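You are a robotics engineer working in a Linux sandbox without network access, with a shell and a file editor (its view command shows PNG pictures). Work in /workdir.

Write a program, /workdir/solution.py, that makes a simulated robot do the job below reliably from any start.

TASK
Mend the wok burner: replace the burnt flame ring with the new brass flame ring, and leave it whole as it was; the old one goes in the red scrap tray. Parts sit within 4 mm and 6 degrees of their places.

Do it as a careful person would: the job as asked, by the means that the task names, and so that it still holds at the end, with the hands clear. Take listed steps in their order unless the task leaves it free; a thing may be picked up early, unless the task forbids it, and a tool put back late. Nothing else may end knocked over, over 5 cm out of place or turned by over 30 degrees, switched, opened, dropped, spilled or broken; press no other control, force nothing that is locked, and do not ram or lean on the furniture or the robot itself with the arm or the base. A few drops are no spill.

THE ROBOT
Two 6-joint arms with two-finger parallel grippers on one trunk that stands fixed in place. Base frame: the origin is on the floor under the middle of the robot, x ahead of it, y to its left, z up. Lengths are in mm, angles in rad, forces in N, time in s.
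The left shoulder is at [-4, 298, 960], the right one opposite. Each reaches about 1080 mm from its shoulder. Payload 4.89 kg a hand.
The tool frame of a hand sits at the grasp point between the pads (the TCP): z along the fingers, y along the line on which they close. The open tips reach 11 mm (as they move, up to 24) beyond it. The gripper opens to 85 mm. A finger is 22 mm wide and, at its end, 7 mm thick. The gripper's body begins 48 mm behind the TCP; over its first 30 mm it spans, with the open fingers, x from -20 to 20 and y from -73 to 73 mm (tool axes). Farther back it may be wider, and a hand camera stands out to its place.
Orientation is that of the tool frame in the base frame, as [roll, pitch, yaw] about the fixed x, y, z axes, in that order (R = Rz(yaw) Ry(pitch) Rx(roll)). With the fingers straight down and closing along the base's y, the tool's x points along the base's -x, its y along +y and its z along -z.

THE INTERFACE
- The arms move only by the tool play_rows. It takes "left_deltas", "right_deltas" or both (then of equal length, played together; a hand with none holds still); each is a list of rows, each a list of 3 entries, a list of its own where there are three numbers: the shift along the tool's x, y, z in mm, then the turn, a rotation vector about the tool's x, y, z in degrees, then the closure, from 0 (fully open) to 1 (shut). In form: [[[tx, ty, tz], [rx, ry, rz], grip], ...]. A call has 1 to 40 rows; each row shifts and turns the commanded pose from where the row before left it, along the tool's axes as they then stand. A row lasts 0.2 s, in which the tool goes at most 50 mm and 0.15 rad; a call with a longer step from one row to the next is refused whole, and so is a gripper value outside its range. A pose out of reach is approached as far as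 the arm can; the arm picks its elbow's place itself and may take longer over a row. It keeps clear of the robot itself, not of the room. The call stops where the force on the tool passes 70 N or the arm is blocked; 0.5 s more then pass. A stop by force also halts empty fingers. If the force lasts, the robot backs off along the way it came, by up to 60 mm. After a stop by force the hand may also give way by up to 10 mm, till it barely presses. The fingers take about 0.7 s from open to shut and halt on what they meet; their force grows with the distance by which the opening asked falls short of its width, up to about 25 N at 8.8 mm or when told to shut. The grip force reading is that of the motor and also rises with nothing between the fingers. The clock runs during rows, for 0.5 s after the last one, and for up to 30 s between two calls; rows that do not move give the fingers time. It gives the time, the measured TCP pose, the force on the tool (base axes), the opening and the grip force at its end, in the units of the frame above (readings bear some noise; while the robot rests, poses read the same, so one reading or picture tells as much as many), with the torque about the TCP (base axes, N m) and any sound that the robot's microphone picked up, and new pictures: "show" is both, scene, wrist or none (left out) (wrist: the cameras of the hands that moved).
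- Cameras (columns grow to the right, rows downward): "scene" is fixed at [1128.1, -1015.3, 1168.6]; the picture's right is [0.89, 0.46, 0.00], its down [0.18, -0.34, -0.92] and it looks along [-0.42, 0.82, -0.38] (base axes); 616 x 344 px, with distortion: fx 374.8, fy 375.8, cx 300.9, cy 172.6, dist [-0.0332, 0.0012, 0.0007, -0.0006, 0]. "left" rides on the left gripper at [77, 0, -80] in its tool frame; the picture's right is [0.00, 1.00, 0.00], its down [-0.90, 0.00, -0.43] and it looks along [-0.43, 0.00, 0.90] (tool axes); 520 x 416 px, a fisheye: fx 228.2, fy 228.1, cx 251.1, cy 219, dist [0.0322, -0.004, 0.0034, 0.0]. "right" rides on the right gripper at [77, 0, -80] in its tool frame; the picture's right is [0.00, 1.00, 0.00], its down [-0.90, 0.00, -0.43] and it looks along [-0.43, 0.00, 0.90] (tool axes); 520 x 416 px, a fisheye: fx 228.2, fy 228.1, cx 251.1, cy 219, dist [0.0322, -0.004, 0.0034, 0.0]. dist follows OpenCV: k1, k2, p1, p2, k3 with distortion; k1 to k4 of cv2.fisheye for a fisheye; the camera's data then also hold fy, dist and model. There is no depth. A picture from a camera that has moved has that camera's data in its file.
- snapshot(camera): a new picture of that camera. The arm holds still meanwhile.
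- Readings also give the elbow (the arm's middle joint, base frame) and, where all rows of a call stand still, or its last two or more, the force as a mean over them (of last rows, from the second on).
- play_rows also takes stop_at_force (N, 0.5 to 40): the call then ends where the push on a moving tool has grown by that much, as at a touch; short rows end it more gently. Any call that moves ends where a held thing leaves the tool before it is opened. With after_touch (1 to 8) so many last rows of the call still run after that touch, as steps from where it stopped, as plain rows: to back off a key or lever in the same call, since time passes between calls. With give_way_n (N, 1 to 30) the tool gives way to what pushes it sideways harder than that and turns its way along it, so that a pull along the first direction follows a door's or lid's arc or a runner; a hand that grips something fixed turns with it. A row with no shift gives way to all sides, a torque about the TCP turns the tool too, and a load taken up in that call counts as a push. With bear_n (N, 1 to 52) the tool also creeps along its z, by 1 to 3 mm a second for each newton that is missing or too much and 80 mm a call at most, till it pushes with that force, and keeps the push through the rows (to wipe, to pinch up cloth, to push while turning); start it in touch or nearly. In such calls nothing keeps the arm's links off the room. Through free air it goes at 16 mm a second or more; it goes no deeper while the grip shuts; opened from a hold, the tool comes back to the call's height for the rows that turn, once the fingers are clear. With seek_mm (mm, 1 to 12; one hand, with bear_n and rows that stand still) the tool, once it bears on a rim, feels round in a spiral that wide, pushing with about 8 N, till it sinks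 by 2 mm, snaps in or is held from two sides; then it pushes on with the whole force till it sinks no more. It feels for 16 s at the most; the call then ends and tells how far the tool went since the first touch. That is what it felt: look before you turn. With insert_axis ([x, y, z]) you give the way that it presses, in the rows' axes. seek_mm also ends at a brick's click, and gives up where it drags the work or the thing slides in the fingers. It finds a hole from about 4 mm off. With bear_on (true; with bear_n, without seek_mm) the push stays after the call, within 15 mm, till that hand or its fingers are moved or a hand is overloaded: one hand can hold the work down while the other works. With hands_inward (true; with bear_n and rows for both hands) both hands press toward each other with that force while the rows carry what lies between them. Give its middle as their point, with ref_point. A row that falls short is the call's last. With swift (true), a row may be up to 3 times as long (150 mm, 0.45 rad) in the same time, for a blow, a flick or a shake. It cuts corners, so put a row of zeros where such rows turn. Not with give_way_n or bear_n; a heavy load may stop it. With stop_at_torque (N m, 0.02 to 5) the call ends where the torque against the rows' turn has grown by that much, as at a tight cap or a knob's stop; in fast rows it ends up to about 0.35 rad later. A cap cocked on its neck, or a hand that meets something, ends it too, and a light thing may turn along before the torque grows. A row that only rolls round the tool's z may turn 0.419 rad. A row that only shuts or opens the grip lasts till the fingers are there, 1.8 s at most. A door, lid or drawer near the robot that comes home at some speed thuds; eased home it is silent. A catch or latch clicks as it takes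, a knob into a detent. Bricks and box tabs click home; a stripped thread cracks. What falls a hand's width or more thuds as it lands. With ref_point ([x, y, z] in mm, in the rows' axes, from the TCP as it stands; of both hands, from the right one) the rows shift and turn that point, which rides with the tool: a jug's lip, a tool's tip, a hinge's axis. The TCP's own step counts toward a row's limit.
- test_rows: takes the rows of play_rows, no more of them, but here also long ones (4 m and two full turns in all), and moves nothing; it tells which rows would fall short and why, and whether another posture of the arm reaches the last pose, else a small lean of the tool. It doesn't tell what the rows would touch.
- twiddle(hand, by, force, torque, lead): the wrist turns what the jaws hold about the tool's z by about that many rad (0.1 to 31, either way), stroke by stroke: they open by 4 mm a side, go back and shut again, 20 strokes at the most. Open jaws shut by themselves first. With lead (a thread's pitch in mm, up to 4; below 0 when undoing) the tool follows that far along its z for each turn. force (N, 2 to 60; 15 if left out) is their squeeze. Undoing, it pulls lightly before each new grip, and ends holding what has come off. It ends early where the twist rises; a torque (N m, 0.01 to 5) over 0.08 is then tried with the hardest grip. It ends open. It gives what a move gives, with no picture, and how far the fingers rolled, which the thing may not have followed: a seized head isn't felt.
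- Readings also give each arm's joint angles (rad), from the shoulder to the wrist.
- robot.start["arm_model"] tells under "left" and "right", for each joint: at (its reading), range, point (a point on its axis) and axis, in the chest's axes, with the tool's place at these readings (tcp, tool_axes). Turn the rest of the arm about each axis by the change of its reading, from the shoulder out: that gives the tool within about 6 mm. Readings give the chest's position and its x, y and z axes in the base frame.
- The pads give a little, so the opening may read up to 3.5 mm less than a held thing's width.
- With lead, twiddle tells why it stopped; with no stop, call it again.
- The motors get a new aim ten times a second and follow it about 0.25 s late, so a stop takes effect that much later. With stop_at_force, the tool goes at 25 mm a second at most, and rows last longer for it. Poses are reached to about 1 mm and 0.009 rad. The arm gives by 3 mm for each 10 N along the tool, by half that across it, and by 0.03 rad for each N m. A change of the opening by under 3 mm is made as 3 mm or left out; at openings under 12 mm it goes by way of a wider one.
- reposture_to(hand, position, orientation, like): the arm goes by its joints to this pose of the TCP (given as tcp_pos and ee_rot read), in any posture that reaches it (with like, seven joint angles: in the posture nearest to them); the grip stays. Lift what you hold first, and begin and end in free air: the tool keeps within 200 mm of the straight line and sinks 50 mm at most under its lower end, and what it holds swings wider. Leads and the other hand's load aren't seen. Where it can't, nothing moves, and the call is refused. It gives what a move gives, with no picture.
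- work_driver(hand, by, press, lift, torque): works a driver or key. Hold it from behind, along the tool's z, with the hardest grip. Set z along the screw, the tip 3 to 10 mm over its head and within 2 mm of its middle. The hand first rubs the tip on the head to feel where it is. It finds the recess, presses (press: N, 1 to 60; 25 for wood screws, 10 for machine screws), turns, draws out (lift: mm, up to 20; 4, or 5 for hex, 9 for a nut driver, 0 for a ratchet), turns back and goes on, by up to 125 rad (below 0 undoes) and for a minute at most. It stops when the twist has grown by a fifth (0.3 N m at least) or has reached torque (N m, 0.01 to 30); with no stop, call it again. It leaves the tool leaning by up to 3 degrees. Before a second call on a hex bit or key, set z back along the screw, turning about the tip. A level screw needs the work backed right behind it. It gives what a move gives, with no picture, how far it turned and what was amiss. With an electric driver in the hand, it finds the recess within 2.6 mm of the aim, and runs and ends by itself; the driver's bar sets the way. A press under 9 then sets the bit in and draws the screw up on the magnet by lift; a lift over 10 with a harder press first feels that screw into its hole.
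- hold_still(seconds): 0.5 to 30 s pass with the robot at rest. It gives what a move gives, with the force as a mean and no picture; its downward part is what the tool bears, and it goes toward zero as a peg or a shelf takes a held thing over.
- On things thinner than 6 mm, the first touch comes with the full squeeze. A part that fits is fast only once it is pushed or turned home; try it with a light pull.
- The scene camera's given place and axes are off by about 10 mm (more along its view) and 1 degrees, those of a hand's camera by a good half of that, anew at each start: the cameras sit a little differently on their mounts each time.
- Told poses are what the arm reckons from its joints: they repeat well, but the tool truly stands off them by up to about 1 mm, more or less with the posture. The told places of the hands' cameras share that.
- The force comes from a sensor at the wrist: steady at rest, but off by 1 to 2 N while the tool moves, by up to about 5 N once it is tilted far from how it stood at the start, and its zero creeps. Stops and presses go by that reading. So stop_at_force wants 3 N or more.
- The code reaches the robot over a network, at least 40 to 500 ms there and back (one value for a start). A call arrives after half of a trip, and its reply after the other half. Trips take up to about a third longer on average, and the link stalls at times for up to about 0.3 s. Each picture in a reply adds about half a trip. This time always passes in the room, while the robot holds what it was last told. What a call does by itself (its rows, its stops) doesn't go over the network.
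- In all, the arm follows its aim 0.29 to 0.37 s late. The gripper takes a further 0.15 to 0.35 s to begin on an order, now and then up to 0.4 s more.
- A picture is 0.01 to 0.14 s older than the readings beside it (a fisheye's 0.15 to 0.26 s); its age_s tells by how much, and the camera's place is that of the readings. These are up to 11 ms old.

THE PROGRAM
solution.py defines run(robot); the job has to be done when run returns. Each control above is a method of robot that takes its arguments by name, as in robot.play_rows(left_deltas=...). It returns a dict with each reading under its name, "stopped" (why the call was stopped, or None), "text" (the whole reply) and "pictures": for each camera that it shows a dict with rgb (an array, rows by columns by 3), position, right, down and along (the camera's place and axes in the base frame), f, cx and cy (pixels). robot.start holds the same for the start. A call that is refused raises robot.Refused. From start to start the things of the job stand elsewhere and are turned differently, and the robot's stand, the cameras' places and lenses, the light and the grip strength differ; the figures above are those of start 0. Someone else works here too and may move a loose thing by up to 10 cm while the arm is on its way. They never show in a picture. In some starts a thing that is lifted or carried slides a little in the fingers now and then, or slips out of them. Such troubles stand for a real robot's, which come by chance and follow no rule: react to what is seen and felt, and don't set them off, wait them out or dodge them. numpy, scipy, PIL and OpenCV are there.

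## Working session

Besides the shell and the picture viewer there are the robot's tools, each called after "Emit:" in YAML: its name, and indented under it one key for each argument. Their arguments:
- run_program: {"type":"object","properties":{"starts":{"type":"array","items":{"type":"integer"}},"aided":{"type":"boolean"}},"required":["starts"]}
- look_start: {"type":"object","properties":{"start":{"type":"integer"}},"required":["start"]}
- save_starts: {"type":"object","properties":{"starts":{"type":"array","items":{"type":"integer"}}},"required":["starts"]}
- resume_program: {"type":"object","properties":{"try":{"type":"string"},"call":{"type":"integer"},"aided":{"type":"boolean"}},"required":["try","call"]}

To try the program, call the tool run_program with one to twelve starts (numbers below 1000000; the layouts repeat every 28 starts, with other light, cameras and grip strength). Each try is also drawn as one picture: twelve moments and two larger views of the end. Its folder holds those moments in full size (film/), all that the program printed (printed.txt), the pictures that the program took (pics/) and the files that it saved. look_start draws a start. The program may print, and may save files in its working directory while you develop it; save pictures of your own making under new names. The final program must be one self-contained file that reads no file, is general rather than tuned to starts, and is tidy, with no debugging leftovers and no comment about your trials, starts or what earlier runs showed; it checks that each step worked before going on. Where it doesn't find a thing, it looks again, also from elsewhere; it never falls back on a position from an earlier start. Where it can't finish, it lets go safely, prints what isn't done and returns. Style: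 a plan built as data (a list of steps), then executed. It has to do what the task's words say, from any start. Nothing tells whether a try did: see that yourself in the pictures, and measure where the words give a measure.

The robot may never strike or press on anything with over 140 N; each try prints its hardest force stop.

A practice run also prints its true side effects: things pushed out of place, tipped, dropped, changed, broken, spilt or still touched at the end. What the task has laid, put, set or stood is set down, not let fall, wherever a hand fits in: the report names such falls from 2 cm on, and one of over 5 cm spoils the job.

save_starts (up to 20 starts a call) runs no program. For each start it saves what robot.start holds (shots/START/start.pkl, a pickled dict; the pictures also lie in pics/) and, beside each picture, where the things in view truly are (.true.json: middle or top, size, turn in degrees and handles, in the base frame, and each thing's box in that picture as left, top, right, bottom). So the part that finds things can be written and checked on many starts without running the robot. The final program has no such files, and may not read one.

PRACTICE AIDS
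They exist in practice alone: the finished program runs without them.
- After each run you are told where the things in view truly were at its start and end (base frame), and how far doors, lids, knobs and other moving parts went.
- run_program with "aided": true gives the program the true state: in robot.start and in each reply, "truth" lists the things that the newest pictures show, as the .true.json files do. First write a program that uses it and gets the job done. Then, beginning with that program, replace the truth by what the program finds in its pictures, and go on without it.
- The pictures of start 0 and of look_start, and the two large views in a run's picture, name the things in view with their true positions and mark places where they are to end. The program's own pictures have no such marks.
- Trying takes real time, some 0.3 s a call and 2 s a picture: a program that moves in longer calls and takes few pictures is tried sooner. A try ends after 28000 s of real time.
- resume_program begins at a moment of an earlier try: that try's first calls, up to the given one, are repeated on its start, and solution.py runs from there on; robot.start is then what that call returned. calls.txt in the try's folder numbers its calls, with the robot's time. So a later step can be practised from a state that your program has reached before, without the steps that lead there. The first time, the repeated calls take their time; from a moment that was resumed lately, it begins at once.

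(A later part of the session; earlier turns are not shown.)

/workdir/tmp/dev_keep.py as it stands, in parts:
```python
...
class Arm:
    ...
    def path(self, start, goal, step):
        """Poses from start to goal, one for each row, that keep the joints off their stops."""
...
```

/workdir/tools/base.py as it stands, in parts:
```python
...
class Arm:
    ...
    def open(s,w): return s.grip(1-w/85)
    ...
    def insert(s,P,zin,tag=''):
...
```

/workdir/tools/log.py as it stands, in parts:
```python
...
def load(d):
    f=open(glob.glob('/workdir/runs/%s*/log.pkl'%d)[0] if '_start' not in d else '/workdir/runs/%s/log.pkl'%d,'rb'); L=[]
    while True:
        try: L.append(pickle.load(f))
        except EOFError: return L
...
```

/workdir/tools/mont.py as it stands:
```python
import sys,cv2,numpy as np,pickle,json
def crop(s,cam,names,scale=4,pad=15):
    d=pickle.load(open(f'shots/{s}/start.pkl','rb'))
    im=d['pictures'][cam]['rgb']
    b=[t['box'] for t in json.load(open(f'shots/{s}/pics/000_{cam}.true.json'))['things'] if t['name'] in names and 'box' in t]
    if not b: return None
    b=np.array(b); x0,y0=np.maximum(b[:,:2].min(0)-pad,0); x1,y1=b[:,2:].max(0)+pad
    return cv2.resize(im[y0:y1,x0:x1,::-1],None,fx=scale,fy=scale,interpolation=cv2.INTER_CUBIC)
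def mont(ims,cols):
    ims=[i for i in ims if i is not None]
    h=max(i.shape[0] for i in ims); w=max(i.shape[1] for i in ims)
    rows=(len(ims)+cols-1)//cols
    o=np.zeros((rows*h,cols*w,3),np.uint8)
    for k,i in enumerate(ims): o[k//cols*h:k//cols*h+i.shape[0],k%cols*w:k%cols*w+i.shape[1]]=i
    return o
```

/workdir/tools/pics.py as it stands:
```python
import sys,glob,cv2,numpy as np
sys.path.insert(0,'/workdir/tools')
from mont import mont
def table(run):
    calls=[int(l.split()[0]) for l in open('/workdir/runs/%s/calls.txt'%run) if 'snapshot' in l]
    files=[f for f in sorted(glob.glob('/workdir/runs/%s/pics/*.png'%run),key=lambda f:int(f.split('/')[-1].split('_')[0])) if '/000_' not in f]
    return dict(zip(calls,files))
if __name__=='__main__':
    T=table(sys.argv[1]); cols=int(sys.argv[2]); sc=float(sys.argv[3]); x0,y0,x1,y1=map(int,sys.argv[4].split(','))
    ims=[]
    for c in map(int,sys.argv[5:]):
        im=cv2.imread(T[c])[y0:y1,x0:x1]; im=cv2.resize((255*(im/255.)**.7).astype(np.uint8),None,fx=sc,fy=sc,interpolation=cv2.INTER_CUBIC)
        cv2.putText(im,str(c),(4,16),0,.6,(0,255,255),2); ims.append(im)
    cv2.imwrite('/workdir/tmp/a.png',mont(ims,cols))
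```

View /workdir/tmp/a.png

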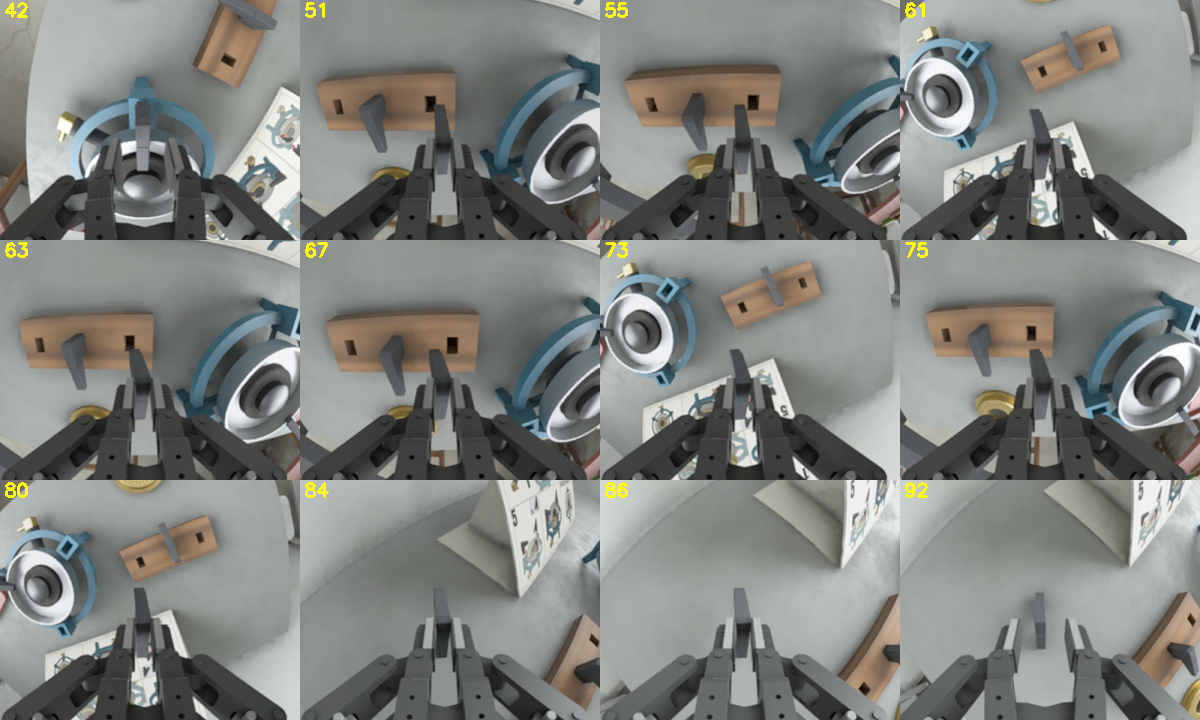

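Emit:
run_program:
  starts: [69,70,71,72,73,81,82,83]

```text
start 69: the program ran to its end; ended at 669 s after 314 calls; force stops 0; side effects: none; picture: runs/044_start69/film.png
truly, at the start (base frame, mm): wok burner frame middle [775.0, -349.0, 782.0], turned -35.0 degrees; wind shield middle [780.0, -341.0, 821.0], turned -35.0 degrees; brass flame ring middle [497.0, -202.0, 751.0], turned 93.0 degrees; burner cap middle [780.0, -341.0, 826.0], turned -35.0 degrees; pan support middle [828.0, -272.0, 840.0], turned 55.0 degrees; pan support middle [696.0, -334.0, 840.0], turned 175.0 degrees; pan support middle [816.0, -418.0, 840.0], turned -65.0 degrees; burnt flame ring middle [780.0, -341.0, 811.0], turned -35.0 degrees; red scrap tray top [905.0, -618.0, 744.0], turned -58.0 degrees; slotted block middle [629.0, -134.0, 753.0], turned -45.0 degrees
truly, at the end (base frame, mm): wok burner frame middle [775.0, -349.0, 782.0], turned -35.0 degrees; wind shield middle [780.0, -341.0, 821.0], turned -35.0 degrees; brass flame ring middle [780.0, -341.0, 811.0], turned 88.0 degrees; burner cap middle [780.0, -340.0, 826.0], turned -35.0 degrees; pan support middle [829.0, -272.0, 840.0], turned 55.0 degrees; pan support middle [696.0, -334.0, 840.0], turned 175.0 degrees; pan support middle [816.0, -418.0, 840.0], turned -65.0 degrees; burnt flame ring middle [905.0, -616.0, 755.0], turned -28.0 degrees; red scrap tray top [905.0, -618.0, 744.0], turned -58.0 degrees; leaflet middle [1060.0, -145.0, 873.0], turned -47.0 degrees; slotted block middle [629.0, -134.0, 753.0], turned -45.0 degrees; red scrap tray middle [905.0, -618.0, 751.0], turned -58.0 degrees

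start 70: the program ran to its end; ended at 796 s after 353 calls; force stops 0; side effects: none; picture: runs/044_start70/film.png
truly, at the start (base frame, mm): wok burner frame middle [772.0, -349.0, 782.0], turned -37.0 degrees; wind shield middle [778.0, -342.0, 821.0], turned -37.0 degrees; brass flame ring middle [541.0, -274.0, 751.0], turned -61.0 degrees; burner cap middle [778.0, -342.0, 826.0], turned -37.0 degrees; pan support middle [829.0, -274.0, 840.0], turned 53.0 degrees; pan support middle [694.0, -331.0, 840.0], turned 173.0 degrees; pan support middle [810.0, -420.0, 840.0], turned -67.0 degrees; burnt flame ring middle [778.0, -342.0, 811.0], turned -37.0 degrees; red scrap tray top [947.0, -578.0, 744.0], turned -12.0 degrees; slotted block middle [629.0, -134.0, 753.0], turned -45.0 degrees
truly, at the end (base frame, mm): wok burner frame middle [772.0, -349.0, 782.0], turned -37.0 degrees; wind shield middle [778.0, -342.0, 821.0], turned -37.0 degrees; brass flame ring middle [778.0, -342.0, 811.0], turned -71.0 degrees; burner cap middle [778.0, -342.0, 826.0], turned -40.0 degrees; pan support middle [829.0, -274.0, 840.0], turned 53.0 degrees; pan support middle [693.0, -332.0, 840.0], turned 173.0 degrees; pan support middle [811.0, -419.0, 840.0], turned -67.0 degrees; burnt flame ring middle [947.0, -581.0, 755.0], turned -42.0 degrees; red scrap tray top [947.0, -578.0, 744.0], turned -12.0 degrees; leaflet middle [1073.0, -192.0, 873.0], turned -54.0 degrees; slotted block middle [629.0, -135.0, 753.0], turned -45.0 degrees; red scrap tray middle [947.0, -578.0, 751.0], turned -12.0 degrees
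Trying again, as the brass flame ring has slipped.
Trying again, as the wind shield is not where it should be.

start 71: the program ran to its end; ended at 640 s after 309 calls; force stops 0; side effects: none; picture: runs/044_start71/film.png
truly, at the start (base frame, mm): wok burner frame middle [773.0, 357.0, 782.0], turned 11.0 degrees; wind shield middle [771.0, 366.0, 821.0], turned 11.0 degrees; brass flame ring middle [554.0, 258.0, 751.0], turned 9.0 degrees; burner cap middle [771.0, 366.0, 826.0], turned 11.0 degrees; pan support middle [755.0, 449.0, 840.0], turned 101.0 degrees; pan support middle [708.0, 310.0, 840.0], turned -139.0 degrees; pan support middle [851.0, 338.0, 840.0], turned -19.0 degrees; burnt flame ring middle [771.0, 366.0, 811.0], turned 11.0 degrees; red scrap tray top [1044.0, 328.0, 744.0], turned -6.0 degrees; slotted block middle [490.0, 400.0, 753.0], turned 0.0 degrees
truly, at the end (base frame, mm): wok burner frame middle [773.0, 357.0, 782.0], turned 11.0 degrees; wind shield middle [771.0, 366.0, 821.0], turned 12.0 degrees; brass flame ring middle [772.0, 366.0, 811.0], turned 5.0 degrees; burner cap middle [771.0, 366.0, 826.0], turned 11.0 degrees; pan support middle [755.0, 449.0, 840.0], turned 101.0 degrees; pan support middle [708.0, 310.0, 840.0], turned -139.0 degrees; pan support middle [852.0, 339.0, 840.0], turned -19.0 degrees; burnt flame ring middle [1044.0, 329.0, 755.0], turned 12.0 degrees; red scrap tray top [1044.0, 328.0, 744.0], turned -6.0 degrees; leaflet middle [842.0, 686.0, 873.0], turned -2.0 degrees; red scrap tray middle [1044.0, 328.0, 751.0], turned -6.0 degrees; slotted block middle [490.0, 400.0, 753.0], turned 0.0 degrees

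start 72: the program ran to its end; ended at 713 s after 317 calls; force stops 0; side effects: none; picture: runs/044_start72/film.png
truly, at the start (base frame, mm): wok burner frame middle [788.0, 315.0, 782.0], turned -4.0 degrees; wind shield middle [789.0, 324.0, 821.0], turned -4.0 degrees; brass flame ring middle [451.0, 231.0, 751.0], turned -146.0 degrees; burner cap middle [789.0, 324.0, 826.0], turned -4.0 degrees; pan support middle [795.0, 408.0, 840.0], turned 86.0 degrees; pan support middle [713.0, 287.0, 840.0], turned -154.0 degrees; pan support middle [859.0, 277.0, 840.0], turned -34.0 degrees; burnt flame ring middle [789.0, 324.0, 811.0], turned -4.0 degrees; red scrap tray top [1041.0, 272.0, 744.0], turned -11.0 degrees; slotted block middle [490.0, 400.0, 753.0], turned 0.0 degrees; leaflet middle [874.0, 642.0, 873.0], turned -18.0 degrees
truly, at the end (base frame, mm): wok burner frame middle [788.0, 315.0, 782.0], turned -4.0 degrees; wind shield middle [789.0, 323.0, 821.0], turned -4.0 degrees; brass flame ring middle [789.0, 324.0, 811.0], turned -151.0 degrees; burner cap middle [789.0, 324.0, 826.0], turned -4.0 degrees; pan support middle [795.0, 409.0, 840.0], turned 86.0 degrees; pan support middle [713.0, 287.0, 840.0], turned -154.0 degrees; pan support middle [860.0, 276.0, 840.0], turned -34.0 degrees; burnt flame ring middle [1042.0, 273.0, 755.0], turned 3.0 degrees; red scrap tray top [1041.0, 272.0, 744.0], turned -11.0 degrees; leaflet middle [874.0, 642.0, 873.0], turned -18.0 degrees; red scrap tray middle [1041.0, 272.0, 751.0], turned -11.0 degrees; slotted block middle [490.0, 400.0, 753.0], turned 0.0 degrees
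Trying again, as the burner cap has slipped.

start 73: the program ran to its end; ended at 893 s after 367 calls; force stops 0; side effects: none; picture: runs/044_start73/film.png
truly, at the start (base frame, mm): wok burner frame middle [808.0, -269.0, 782.0], turned -61.0 degrees; wind shield middle [816.0, -265.0, 821.0], turned -61.0 degrees; brass flame ring middle [635.0, -112.0, 751.0], turned -54.0 degrees; burner cap middle [816.0, -265.0, 826.0], turned -61.0 degrees; pan support middle [890.0, -223.0, 840.0], turned 29.0 degrees; pan support middle [743.0, -221.0, 840.0], turned 149.0 degrees; pan support middle [815.0, -349.0, 840.0], turned -91.0 degrees; burnt flame ring middle [816.0, -265.0, 811.0], turned -61.0 degrees; red scrap tray top [1064.0, -389.0, 744.0], turned -53.0 degrees; slotted block middle [700.0, 7.0, 753.0], turned -45.0 degrees
truly, at the end (base frame, mm): wok burner frame middle [808.0, -269.0, 782.0], turned -61.0 degrees; wind shield middle [817.0, -265.0, 821.0], turned -64.0 degrees; brass flame ring middle [816.0, -265.0, 811.0], turned -61.0 degrees; burner cap middle [816.0, -265.0, 826.0], turned -62.0 degrees; pan support middle [891.0, -224.0, 840.0], turned 29.0 degrees; pan support middle [743.0, -220.0, 840.0], turned 150.0 degrees; pan support middle [815.0, -350.0, 840.0], turned -91.0 degrees; burnt flame ring middle [1045.0, -389.0, 755.0], turned -68.0 degrees; red scrap tray top [1064.0, -389.0, 744.0], turned -53.0 degrees; leaflet middle [1013.0, 16.0, 873.0], turned -44.0 degrees; red scrap tray middle [1064.0, -389.0, 751.0], turned -53.0 degrees; slotted block middle [700.0, 7.0, 753.0], turned -45.0 degrees
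Trying again, as the burnt flame ring is not where it should be.
Trying again, as the brass flame ring is not where it should be.

start 81: the program ran to its end; ended at 711 s after 305 calls; force stops 0; side effects: none; picture: runs/044_start81/film.png
truly, at the start (base frame, mm): wok burner frame middle [767.0, -359.0, 782.0], turned -54.0 degrees; wind shield middle [774.0, -353.0, 821.0], turned -54.0 degrees; brass flame ring middle [502.0, -261.0, 751.0], turned 70.0 degrees; burner cap middle [774.0, -353.0, 826.0], turned -54.0 degrees; pan support middle [842.0, -303.0, 840.0], turned 36.0 degrees; pan support middle [697.0, -319.0, 840.0], turned 156.0 degrees; pan support middle [783.0, -437.0, 840.0], turned -84.0 degrees; burnt flame ring middle [774.0, -353.0, 811.0], turned -54.0 degrees; red scrap tray top [937.0, -584.0, 744.0], turned -69.0 degrees; slotted block middle [629.0, -134.0, 753.0], turned -45.0 degrees
truly, at the end (base frame, mm): wok burner frame middle [767.0, -359.0, 782.0], turned -54.0 degrees; wind shield middle [774.0, -352.0, 821.0], turned -56.0 degrees; brass flame ring middle [774.0, -352.0, 811.0], turned 76.0 degrees; burner cap middle [774.0, -353.0, 826.0], turned -51.0 degrees; pan support middle [842.0, -304.0, 840.0], turned 36.0 degrees; pan support middle [696.0, -319.0, 840.0], turned 156.0 degrees; pan support middle [783.0, -437.0, 840.0], turned -84.0 degrees; burnt flame ring middle [936.0, -584.0, 755.0], turned -55.0 degrees; red scrap tray top [937.0, -584.0, 744.0], turned -69.0 degrees; leaflet middle [974.0, -154.0, 873.0], turned -43.0 degrees; red scrap tray middle [937.0, -584.0, 751.0], turned -69.0 degrees; slotted block middle [629.0, -134.0, 753.0], turned -45.0 degrees

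start 82: the program ran to its end; ended at 641 s after 306 calls; force stops 0; side effects: none; picture: runs/044_start82/film.png
truly, at the start (base frame, mm): wok burner frame middle [829.0, -245.0, 782.0], turned -34.0 degrees; wind shield middle [834.0, -238.0, 821.0], turned -34.0 degrees; brass flame ring middle [575.0, -117.0, 751.0], turned 44.0 degrees; burner cap middle [834.0, -238.0, 826.0], turned -34.0 degrees; pan support middle [882.0, -168.0, 840.0], turned 56.0 degrees; pan support middle [750.0, -231.0, 840.0], turned 176.0 degrees; pan support middle [871.0, -314.0, 840.0], turned -64.0 degrees; burnt flame ring middle [834.0, -238.0, 811.0], turned -34.0 degrees; red scrap tray top [1035.0, -457.0, 744.0], turned -29.0 degrees; slotted block middle [700.0, 7.0, 753.0], turned -45.0 degrees
truly, at the end (base frame, mm): wok burner frame middle [829.0, -245.0, 782.0], turned -34.0 degrees; wind shield middle [835.0, -237.0, 821.0], turned -33.0 degrees; brass flame ring middle [834.0, -237.0, 811.0], turned 40.0 degrees; burner cap middle [835.0, -238.0, 826.0], turned -34.0 degrees; pan support middle [882.0, -168.0, 840.0], turned 55.0 degrees; pan support middle [750.0, -231.0, 840.0], turned 176.0 degrees; pan support middle [871.0, -314.0, 840.0], turned -64.0 degrees; burnt flame ring middle [1036.0, -455.0, 755.0], turned -29.0 degrees; red scrap tray top [1035.0, -457.0, 744.0], turned -29.0 degrees; leaflet middle [1004.0, 70.0, 873.0], turned -54.0 degrees; slotted block middle [700.0, 7.0, 753.0], turned -45.0 degrees; red scrap tray middle [1035.0, -457.0, 751.0], turned -29.0 degrees

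start 83: the program ran to its end; ended at 640 s after 308 calls; force stops 0; side effects: none; picture: runs/044_start83/film.png
truly, at the start (base frame, mm): wok burner frame middle [796.0, -362.0, 782.0], turned -44.0 degrees; wind shield middle [802.0, -356.0, 821.0], turned -44.0 degrees; brass flame ring middle [488.0, -193.0, 751.0], turned -91.0 degrees; burner cap middle [802.0, -356.0, 826.0], turned -44.0 degrees; pan support middle [861.0, -295.0, 840.0], turned 46.0 degrees; pan support middle [720.0, -335.0, 840.0], turned 166.0 degrees; pan support middle [825.0, -437.0, 840.0], turned -74.0 degrees; burnt flame ring middle [802.0, -356.0, 811.0], turned -44.0 degrees; red scrap tray top [993.0, -566.0, 744.0], turned -62.0 degrees; slotted block middle [629.0, -134.0, 753.0], turned -45.0 degrees
truly, at the end (base frame, mm): wok burner frame middle [796.0, -362.0, 782.0], turned -44.0 degrees; wind shield middle [802.0, -356.0, 821.0], turned -45.0 degrees; brass flame ring middle [802.0, -355.0, 811.0], turned -90.0 degrees; burner cap middle [801.0, -356.0, 826.0], turned -45.0 degrees; pan support middle [861.0, -294.0, 840.0], turned 45.0 degrees; pan support middle [719.0, -335.0, 840.0], turned 166.0 degrees; pan support middle [826.0, -437.0, 840.0], turned -74.0 degrees; burnt flame ring middle [988.0, -560.0, 755.0], turned -50.0 degrees; red scrap tray top [993.0, -566.0, 744.0], turned -62.0 degrees; leaflet middle [1069.0, -198.0, 873.0], turned -37.0 degrees; red scrap tray middle [993.0, -566.0, 751.0], turned -62.0 degrees; slotted block middle [629.0, -134.0, 753.0], turned -45.0 degrees
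```

```bash
cd /workdir && python - <<'E'
import sys,cv2,numpy as np; sys.path.insert(0,'tools')
from pics import table
from mont import mont
ims=[]
for r in ['041_start75','041_start76','042_start59','043_start63','043_start64','043_start66','044_start70','044_start72','044_start73']:
    T=table(r); c=sorted(T)[-7]
    im=cv2.imread(T[c])[30:290,100:400]; im=cv2.resize((255*(im/255.)**.8).astype(np.uint8),None,fx=1.3,fy=1.3,interpolation=cv2.INTER_CUBIC)
    cv2.putText(im,r[4:],(4,16),0,.6,(0,255,255),2); ims.append(im)
cv2.imwrite('tmp/a.png',mont(ims,3))
T=table('044_start73'); import json
print(' '.join('%d:%s'%(c,','.join(str(round(x)) for x in json.load(open(T[c][:-3]+'json'))['position'])) for c in sorted(T) if 120<c<260))
E
```

```text
129:670,177,930 131:645,190,891 137:658,182,900 139:711,-267,931 148:946,-368,906 152:941,-392,874 158:941,-381,884 161:942,-221,943 163:849,-397,1000 165:915,-454,979 167:951,-566,943 169:589,-67,1118 171:727,-40,1106 173:538,-104,1117 175:646,-38,1106 178:935,-493,1006 180:964,-480,901 182:930,-331,895 184:942,-324,900 188:554,-99,899 191:612,-46,1029 193:599,-134,1077 195:543,-232,980 197:681,-177,1029 201:640,-38,935 203:585,-105,926 205:566,-36,938 207:580,39,926 209:545,34,898 216:779,-196,986 220:755,-203,951 227:768,-199,959 231:462,210,900 238:739,-204,995 242:710,-213,956 250:724,-210,964 254:476,101,896
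```

View /workdir/tmp/a.png

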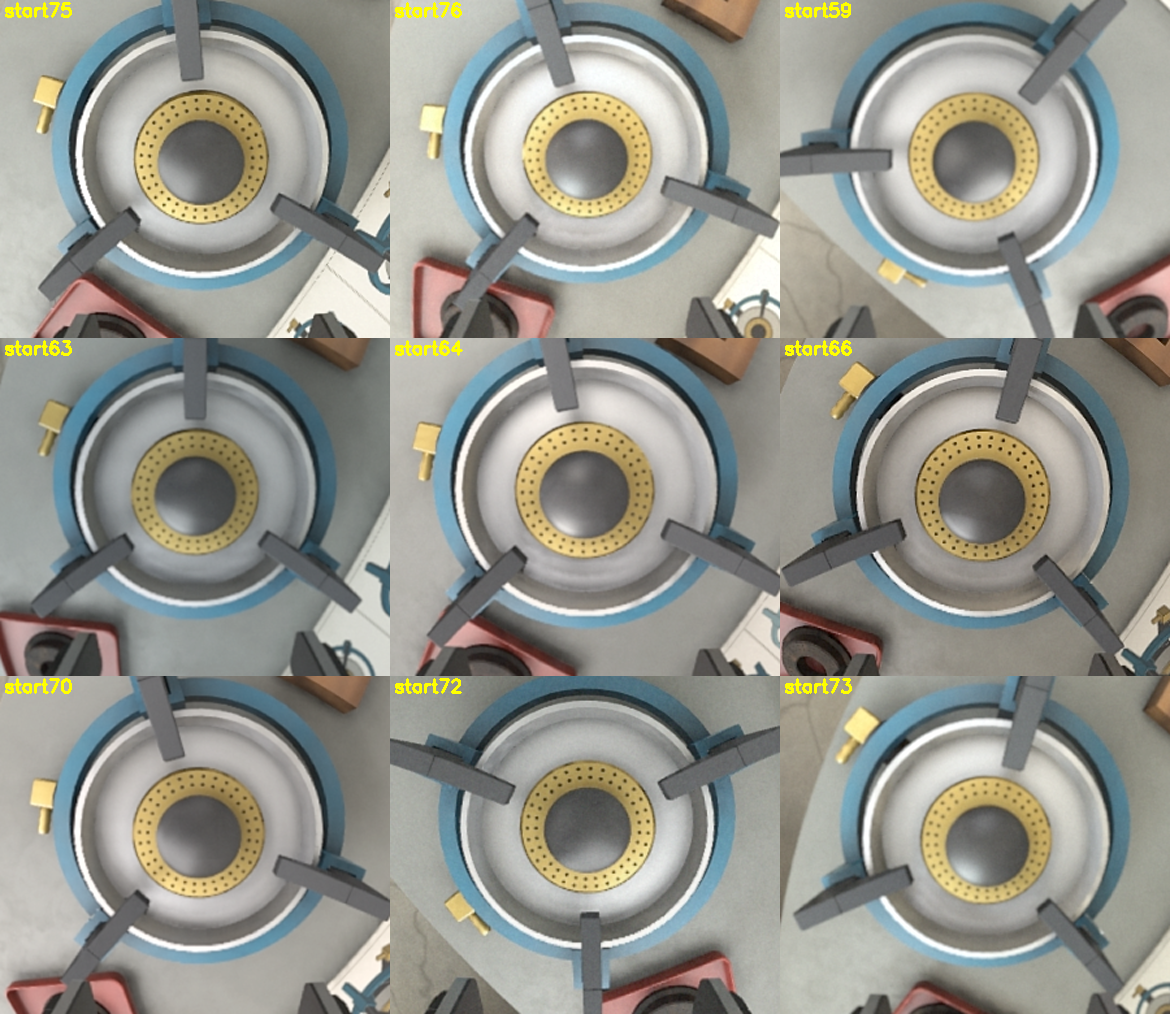

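```bash
cd /workdir && python tools/pics.py 044_start73 4 0.7 40,20,480,380 139 148 152 158 161 165 184 188
```

```text
(no output)
```

View /workdir/tmp/a.png

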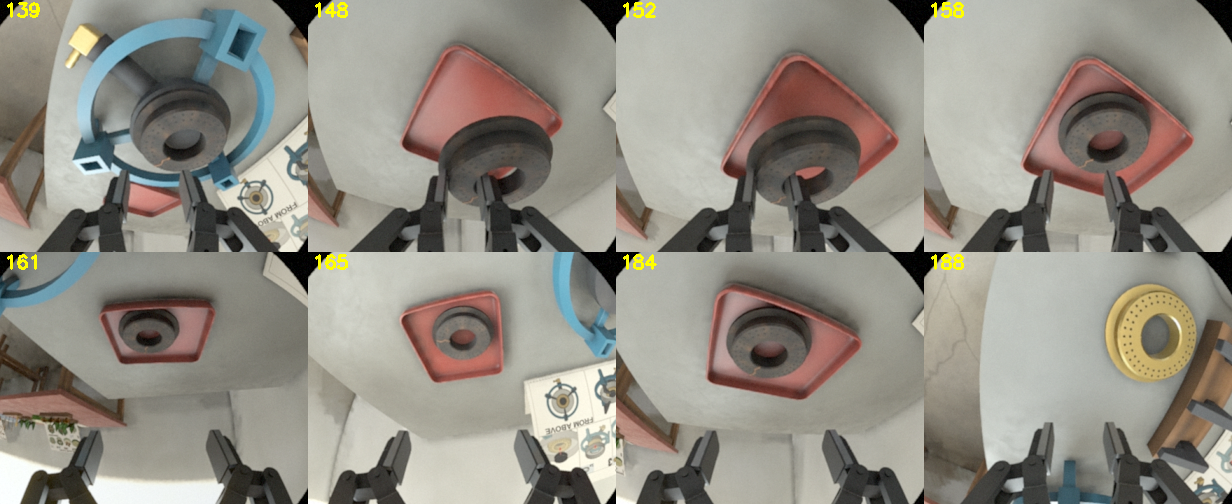

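```bash
cd /workdir && md5sum solution.py tmp/final_v2.py && grep -n "#" solution.py | grep -v "# ---" | cut -c1-130; grep -n -i -E "\b(start [0-9]|trial|debug|earlier run|dev\b|todo)" solution.py; grep -n "print(\|^import\|^from" solution.py
```

```text
9dd9c4012dd23a9b90d45d4827ce03f2  solution.py
9dd9c4012dd23a9b90d45d4827ce03f2  tmp/final_v2.py
1034:        self.trust = 0  # how many more setbacks the load's hold may meet before it is taken anew
1060:    # -- moving
1121:    # -- looking
1244:    # -- the first look round
1341:    # -- choosing
1478:    # -- seeing the parts
1599:    # -- taking and placing
1773:    # -- the plan
7:from contextlib import suppress
8:from copy import copy
9:from dataclasses import dataclass, replace
10:from functools import cached_property, lru_cache, partial
11:from itertools import chain, islice, product
13:import cv2
14:import numpy as np
15:from scipy.spatial import cKDTree
16:from scipy.spatial.transform import Rotation
1757:                print(f'Trying again, as {mishap}.')
1804:        print(f'Stopped: {trouble}. Not done: {"; ".join(map(str, left))}.')
```

Emit:
run_program:
  starts: [84,85,86,87,88,89,90,91]

```text
start 84: the program ran to its end; ended at 666 s after 304 calls; force stops 0; side effects: none; picture: runs/045_start84/film.png
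truly, at the start (base frame, mm): wok burner frame middle [836.0, -240.0, 782.0], turned -60.0 degrees; wind shield middle [844.0, -236.0, 821.0], turned -60.0 degrees; brass flame ring middle [569.0, -92.0, 751.0], turned 34.0 degrees; burner cap middle [844.0, -236.0, 826.0], turned -60.0 degrees; pan support middle [917.0, -194.0, 840.0], turned 30.0 degrees; pan support middle [771.0, -193.0, 840.0], turned 150.0 degrees; pan support middle [843.0, -320.0, 840.0], turned -90.0 degrees; burnt flame ring middle [844.0, -236.0, 811.0], turned -60.0 degrees; red scrap tray top [1030.0, -440.0, 744.0], turned -41.0 degrees; slotted block middle [700.0, 7.0, 753.0], turned -45.0 degrees
truly, at the end (base frame, mm): wok burner frame middle [836.0, -240.0, 782.0], turned -60.0 degrees; wind shield middle [844.0, -235.0, 821.0], turned -61.0 degrees; brass flame ring middle [844.0, -236.0, 811.0], turned 32.0 degrees; burner cap middle [844.0, -237.0, 826.0], turned -56.0 degrees; pan support middle [917.0, -194.0, 840.0], turned 30.0 degrees; pan support middle [770.0, -193.0, 840.0], turned 149.0 degrees; pan support middle [843.0, -320.0, 840.0], turned -91.0 degrees; burnt flame ring middle [1030.0, -440.0, 755.0], turned -57.0 degrees; red scrap tray top [1030.0, -440.0, 744.0], turned -41.0 degrees; leaflet middle [989.0, 84.0, 873.0], turned -51.0 degrees; red scrap tray middle [1030.0, -440.0, 751.0], turned -41.0 degrees; slotted block middle [700.0, 7.0, 753.0], turned -45.0 degrees

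start 85: the program ran to its end; ended at 757 s after 331 calls; force stops 0; side effects: none; picture: runs/045_start85/film.png
truly, at the start (base frame, mm): wok burner frame middle [801.0, 315.0, 782.0], turned 13.0 degrees; wind shield middle [799.0, 324.0, 821.0], turned 13.0 degrees; brass flame ring middle [530.0, 220.0, 751.0], turned 142.0 degrees; burner cap middle [799.0, 324.0, 826.0], turned 13.0 degrees; pan support middle [780.0, 406.0, 840.0], turned 103.0 degrees; pan support middle [738.0, 266.0, 840.0], turned -137.0 degrees; pan support middle [880.0, 299.0, 840.0], turned -17.0 degrees; burnt flame ring middle [799.0, 324.0, 811.0], turned 13.0 degrees; red scrap tray top [1102.0, 272.0, 744.0], turned -38.0 degrees; slotted block middle [540.0, 400.0, 753.0], turned 0.0 degrees
truly, at the end (base frame, mm): wok burner frame middle [801.0, 315.0, 782.0], turned 13.0 degrees; wind shield middle [799.0, 324.0, 821.0], turned 13.0 degrees; brass flame ring middle [799.0, 324.0, 811.0], turned 140.0 degrees; burner cap middle [799.0, 323.0, 826.0], turned 12.0 degrees; pan support middle [780.0, 406.0, 840.0], turned 103.0 degrees; pan support middle [737.0, 265.0, 840.0], turned -137.0 degrees; pan support middle [881.0, 299.0, 840.0], turned -17.0 degrees; burnt flame ring middle [1091.0, 278.0, 755.0], turned 3.0 degrees; red scrap tray top [1102.0, 272.0, 744.0], turned -38.0 degrees; leaflet middle [794.0, 655.0, 873.0], turned -14.0 degrees; slotted block middle [540.0, 399.0, 753.0], turned 0.0 degrees; red scrap tray middle [1102.0, 272.0, 751.0], turned -38.0 degrees
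Trying again, as the wind shield is not where it should be.

start 86: the program ran to its end; ended at 679 s after 310 calls; force stops 0; side effects: none; picture: runs/045_start86/film.png
truly, at the start (base frame, mm): wok burner frame middle [858.0, -230.0, 782.0], turned -34.0 degrees; wind shield middle [863.0, -223.0, 821.0], turned -34.0 degrees; brass flame ring middle [617.0, -133.0, 751.0], turned 160.0 degrees; burner cap middle [863.0, -223.0, 826.0], turned -34.0 degrees; pan support middle [911.0, -153.0, 840.0], turned 56.0 degrees; pan support middle [779.0, -216.0, 840.0], turned 176.0 degrees; pan support middle [900.0, -299.0, 840.0], turned -64.0 degrees; burnt flame ring middle [863.0, -223.0, 811.0], turned -34.0 degrees; red scrap tray top [1041.0, -444.0, 744.0], turned -26.0 degrees; slotted block middle [700.0, 7.0, 753.0], turned -45.0 degrees
truly, at the end (base frame, mm): wok burner frame middle [858.0, -230.0, 782.0], turned -34.0 degrees; wind shield middle [864.0, -223.0, 821.0], turned -33.0 degrees; brass flame ring middle [863.0, -223.0, 811.0], turned 155.0 degrees; burner cap middle [863.0, -223.0, 826.0], turned -35.0 degrees; pan support middle [911.0, -154.0, 840.0], turned 56.0 degrees; pan support middle [780.0, -217.0, 840.0], turned 176.0 degrees; pan support middle [901.0, -300.0, 840.0], turned -65.0 degrees; burnt flame ring middle [1041.0, -442.0, 755.0], turned -42.0 degrees; red scrap tray top [1041.0, -444.0, 744.0], turned -26.0 degrees; leaflet middle [1089.0, 5.0, 873.0], turned -51.0 degrees; slotted block middle [700.0, 7.0, 753.0], turned -45.0 degrees; red scrap tray middle [1041.0, -444.0, 751.0], turned -26.0 degrees

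start 87: the program ran to its end; ended at 675 s after 321 calls; force stops 0; side effects: none; picture: runs/045_start87/film.png
truly, at the start (base frame, mm): wok burner frame middle [801.0, 242.0, 782.0], turned 13.0 degrees; wind shield middle [799.0, 251.0, 821.0], turned 13.0 degrees; brass flame ring middle [506.0, 175.0, 751.0], turned -119.0 degrees; burner cap middle [799.0, 251.0, 826.0], turned 13.0 degrees; pan support middle [781.0, 333.0, 840.0], turned 103.0 degrees; pan support middle [737.0, 194.0, 840.0], turned -137.0 degrees; pan support middle [880.0, 226.0, 840.0], turned -17.0 degrees; burnt flame ring middle [799.0, 251.0, 811.0], turned 13.0 degrees; red scrap tray top [1100.0, 292.0, 744.0], turned -10.0 degrees; slotted block middle [540.0, 350.0, 753.0], turned 0.0 degrees; leaflet middle [787.0, 591.0, 873.0], turned 16.0 degrees
truly, at the end (base frame, mm): wok burner frame middle [801.0, 242.0, 782.0], turned 13.0 degrees; wind shield middle [799.0, 251.0, 821.0], turned 13.0 degrees; brass flame ring middle [799.0, 250.0, 811.0], turned -122.0 degrees; burner cap middle [799.0, 251.0, 826.0], turned 12.0 degrees; pan support middle [780.0, 334.0, 840.0], turned 103.0 degrees; pan support middle [737.0, 193.0, 840.0], turned -137.0 degrees; pan support middle [880.0, 226.0, 840.0], turned -17.0 degrees; burnt flame ring middle [1101.0, 293.0, 755.0], turned 21.0 degrees; red scrap tray top [1100.0, 292.0, 744.0], turned -10.0 degrees; leaflet middle [787.0, 591.0, 873.0], turned 16.0 degrees; slotted block middle [540.0, 349.0, 753.0], turned 0.0 degrees; red scrap tray middle [1100.0, 292.0, 751.0], turned -10.0 degrees

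start 88: the program ran to its end; ended at 603 s after 303 calls; force stops 0; side effects: none; picture: runs/045_start88/film.png
truly, at the start (base frame, mm): wok burner frame middle [811.0, 325.0, 782.0], turned 11.0 degrees; wind shield middle [810.0, 334.0, 821.0], turned 11.0 degrees; brass flame ring middle [555.0, 260.0, 751.0], turned 22.0 degrees; burner cap middle [810.0, 334.0, 826.0], turned 11.0 degrees; pan support middle [793.0, 417.0, 840.0], turned 101.0 degrees; pan support middle [746.0, 278.0, 840.0], turned -139.0 degrees; pan support middle [890.0, 307.0, 840.0], turned -19.0 degrees; burnt flame ring middle [810.0, 334.0, 811.0], turned 11.0 degrees; red scrap tray top [1098.0, 267.0, 744.0], turned -24.0 degrees; slotted block middle [540.0, 400.0, 753.0], turned 0.0 degrees
truly, at the end (base frame, mm): wok burner frame middle [811.0, 325.0, 782.0], turned 11.0 degrees; wind shield middle [810.0, 334.0, 821.0], turned 13.0 degrees; brass flame ring middle [810.0, 334.0, 811.0], turned 19.0 degrees; burner cap middle [810.0, 334.0, 826.0], turned 11.0 degrees; pan support middle [793.0, 417.0, 840.0], turned 101.0 degrees; pan support middle [747.0, 278.0, 840.0], turned -139.0 degrees; pan support middle [890.0, 307.0, 840.0], turned -19.0 degrees; burnt flame ring middle [1093.0, 270.0, 755.0], turned 5.0 degrees; red scrap tray top [1098.0, 267.0, 744.0], turned -24.0 degrees; leaflet middle [919.0, 617.0, 873.0], turned 0.0 degrees; slotted block middle [541.0, 400.0, 753.0], turned 0.0 degrees; red scrap tray middle [1098.0, 267.0, 751.0], turned -24.0 degrees

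start 89: the program ran to its end; ended at 710 s after 311 calls; force stops 0; side effects: none; picture: runs/045_start89/film.png
truly, at the start (base frame, mm): wok burner frame middle [759.0, -362.0, 782.0], turned -35.0 degrees; wind shield middle [764.0, -354.0, 821.0], turned -35.0 degrees; brass flame ring middle [490.0, -271.0, 751.0], turned 133.0 degrees; burner cap middle [764.0, -354.0, 826.0], turned -35.0 degrees; pan support middle [812.0, -285.0, 840.0], turned 55.0 degrees; pan support middle [680.0, -347.0, 840.0], turned 175.0 degrees; pan support middle [801.0, -431.0, 840.0], turned -65.0 degrees; burnt flame ring middle [764.0, -354.0, 811.0], turned -35.0 degrees; red scrap tray top [963.0, -601.0, 744.0], turned -42.0 degrees; slotted block middle [629.0, -134.0, 753.0], turned -45.0 degrees
truly, at the end (base frame, mm): wok burner frame middle [759.0, -362.0, 782.0], turned -35.0 degrees; wind shield middle [765.0, -354.0, 821.0], turned -35.0 degrees; brass flame ring middle [765.0, -354.0, 811.0], turned 127.0 degrees; burner cap middle [765.0, -354.0, 826.0], turned -35.0 degrees; pan support middle [813.0, -285.0, 840.0], turned 56.0 degrees; pan support middle [680.0, -348.0, 840.0], turned 176.0 degrees; pan support middle [801.0, -431.0, 840.0], turned -64.0 degrees; burnt flame ring middle [963.0, -600.0, 755.0], turned -27.0 degrees; red scrap tray top [963.0, -601.0, 744.0], turned -42.0 degrees; leaflet middle [1055.0, -216.0, 873.0], turned -57.0 degrees; slotted block middle [629.0, -134.0, 753.0], turned -45.0 degrees; red scrap tray middle [963.0, -601.0, 751.0], turned -42.0 degrees

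start 90: the program ran to its end; ended at 627 s after 308 calls; force stops 0; side effects: none; picture: runs/045_start90/film.png
truly, at the start (base frame, mm): wok burner frame middle [784.0, -341.0, 782.0], turned -47.0 degrees; wind shield middle [790.0, -334.0, 821.0], turned -47.0 degrees; brass flame ring middle [506.0, -227.0, 751.0], turned 176.0 degrees; burner cap middle [790.0, -334.0, 826.0], turned -47.0 degrees; pan support middle [852.0, -277.0, 840.0], turned 43.0 degrees; pan support middle [709.0, -310.0, 840.0], turned 163.0 degrees; pan support middle [809.0, -417.0, 840.0], turned -77.0 degrees; burnt flame ring middle [790.0, -334.0, 811.0], turned -47.0 degrees; red scrap tray top [968.0, -530.0, 744.0], turned -13.0 degrees; slotted block middle [629.0, -134.0, 753.0], turned -45.0 degrees
truly, at the end (base frame, mm): wok burner frame middle [784.0, -341.0, 782.0], turned -47.0 degrees; wind shield middle [790.0, -334.0, 821.0], turned -47.0 degrees; brass flame ring middle [790.0, -334.0, 811.0], turned 174.0 degrees; burner cap middle [790.0, -335.0, 826.0], turned -47.0 degrees; pan support middle [852.0, -276.0, 840.0], turned 43.0 degrees; pan support middle [709.0, -310.0, 840.0], turned 163.0 degrees; pan support middle [809.0, -417.0, 840.0], turned -77.0 degrees; burnt flame ring middle [968.0, -529.0, 755.0], turned -43.0 degrees; red scrap tray top [968.0, -530.0, 744.0], turned -13.0 degrees; leaflet middle [1026.0, -187.0, 873.0], turned -51.0 degrees; red scrap tray middle [968.0, -530.0, 751.0], turned -13.0 degrees; slotted block middle [630.0, -134.0, 753.0], turned -45.0 degrees

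start 91: the program ran to its end; ended at 643 s after 308 calls; force stops 0; side effects: none; picture: runs/045_start91/film.png
truly, at the start (base frame, mm): wok burner frame middle [767.0, -361.0, 782.0], turned -54.0 degrees; wind shield middle [774.0, -356.0, 821.0], turned -54.0 degrees; brass flame ring middle [498.0, -254.0, 751.0], turned 85.0 degrees; burner cap middle [774.0, -356.0, 826.0], turned -54.0 degrees; pan support middle [842.0, -306.0, 840.0], turned 36.0 degrees; pan support middle [696.0, -322.0, 840.0], turned 156.0 degrees; pan support middle [783.0, -440.0, 840.0], turned -84.0 degrees; burnt flame ring middle [774.0, -356.0, 811.0], turned -54.0 degrees; red scrap tray top [904.0, -607.0, 744.0], turned -29.0 degrees; slotted block middle [629.0, -134.0, 753.0], turned -45.0 degrees
truly, at the end (base frame, mm): wok burner frame middle [767.0, -361.0, 782.0], turned -54.0 degrees; wind shield middle [774.0, -356.0, 821.0], turned -55.0 degrees; brass flame ring middle [775.0, -356.0, 811.0], turned 92.0 degrees; burner cap middle [774.0, -357.0, 826.0], turned -53.0 degrees; pan support middle [843.0, -306.0, 840.0], turned 36.0 degrees; pan support middle [697.0, -322.0, 840.0], turned 157.0 degrees; pan support middle [784.0, -440.0, 840.0], turned -84.0 degrees; burnt flame ring middle [904.0, -605.0, 755.0], turned -58.0 degrees; red scrap tray top [904.0, -607.0, 744.0], turned -29.0 degrees; leaflet middle [979.0, -152.0, 873.0], turned -45.0 degrees; red scrap tray middle [904.0, -607.0, 751.0], turned -29.0 degrees; slotted block middle [629.0, -134.0, 753.0], turned -45.0 degrees
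```

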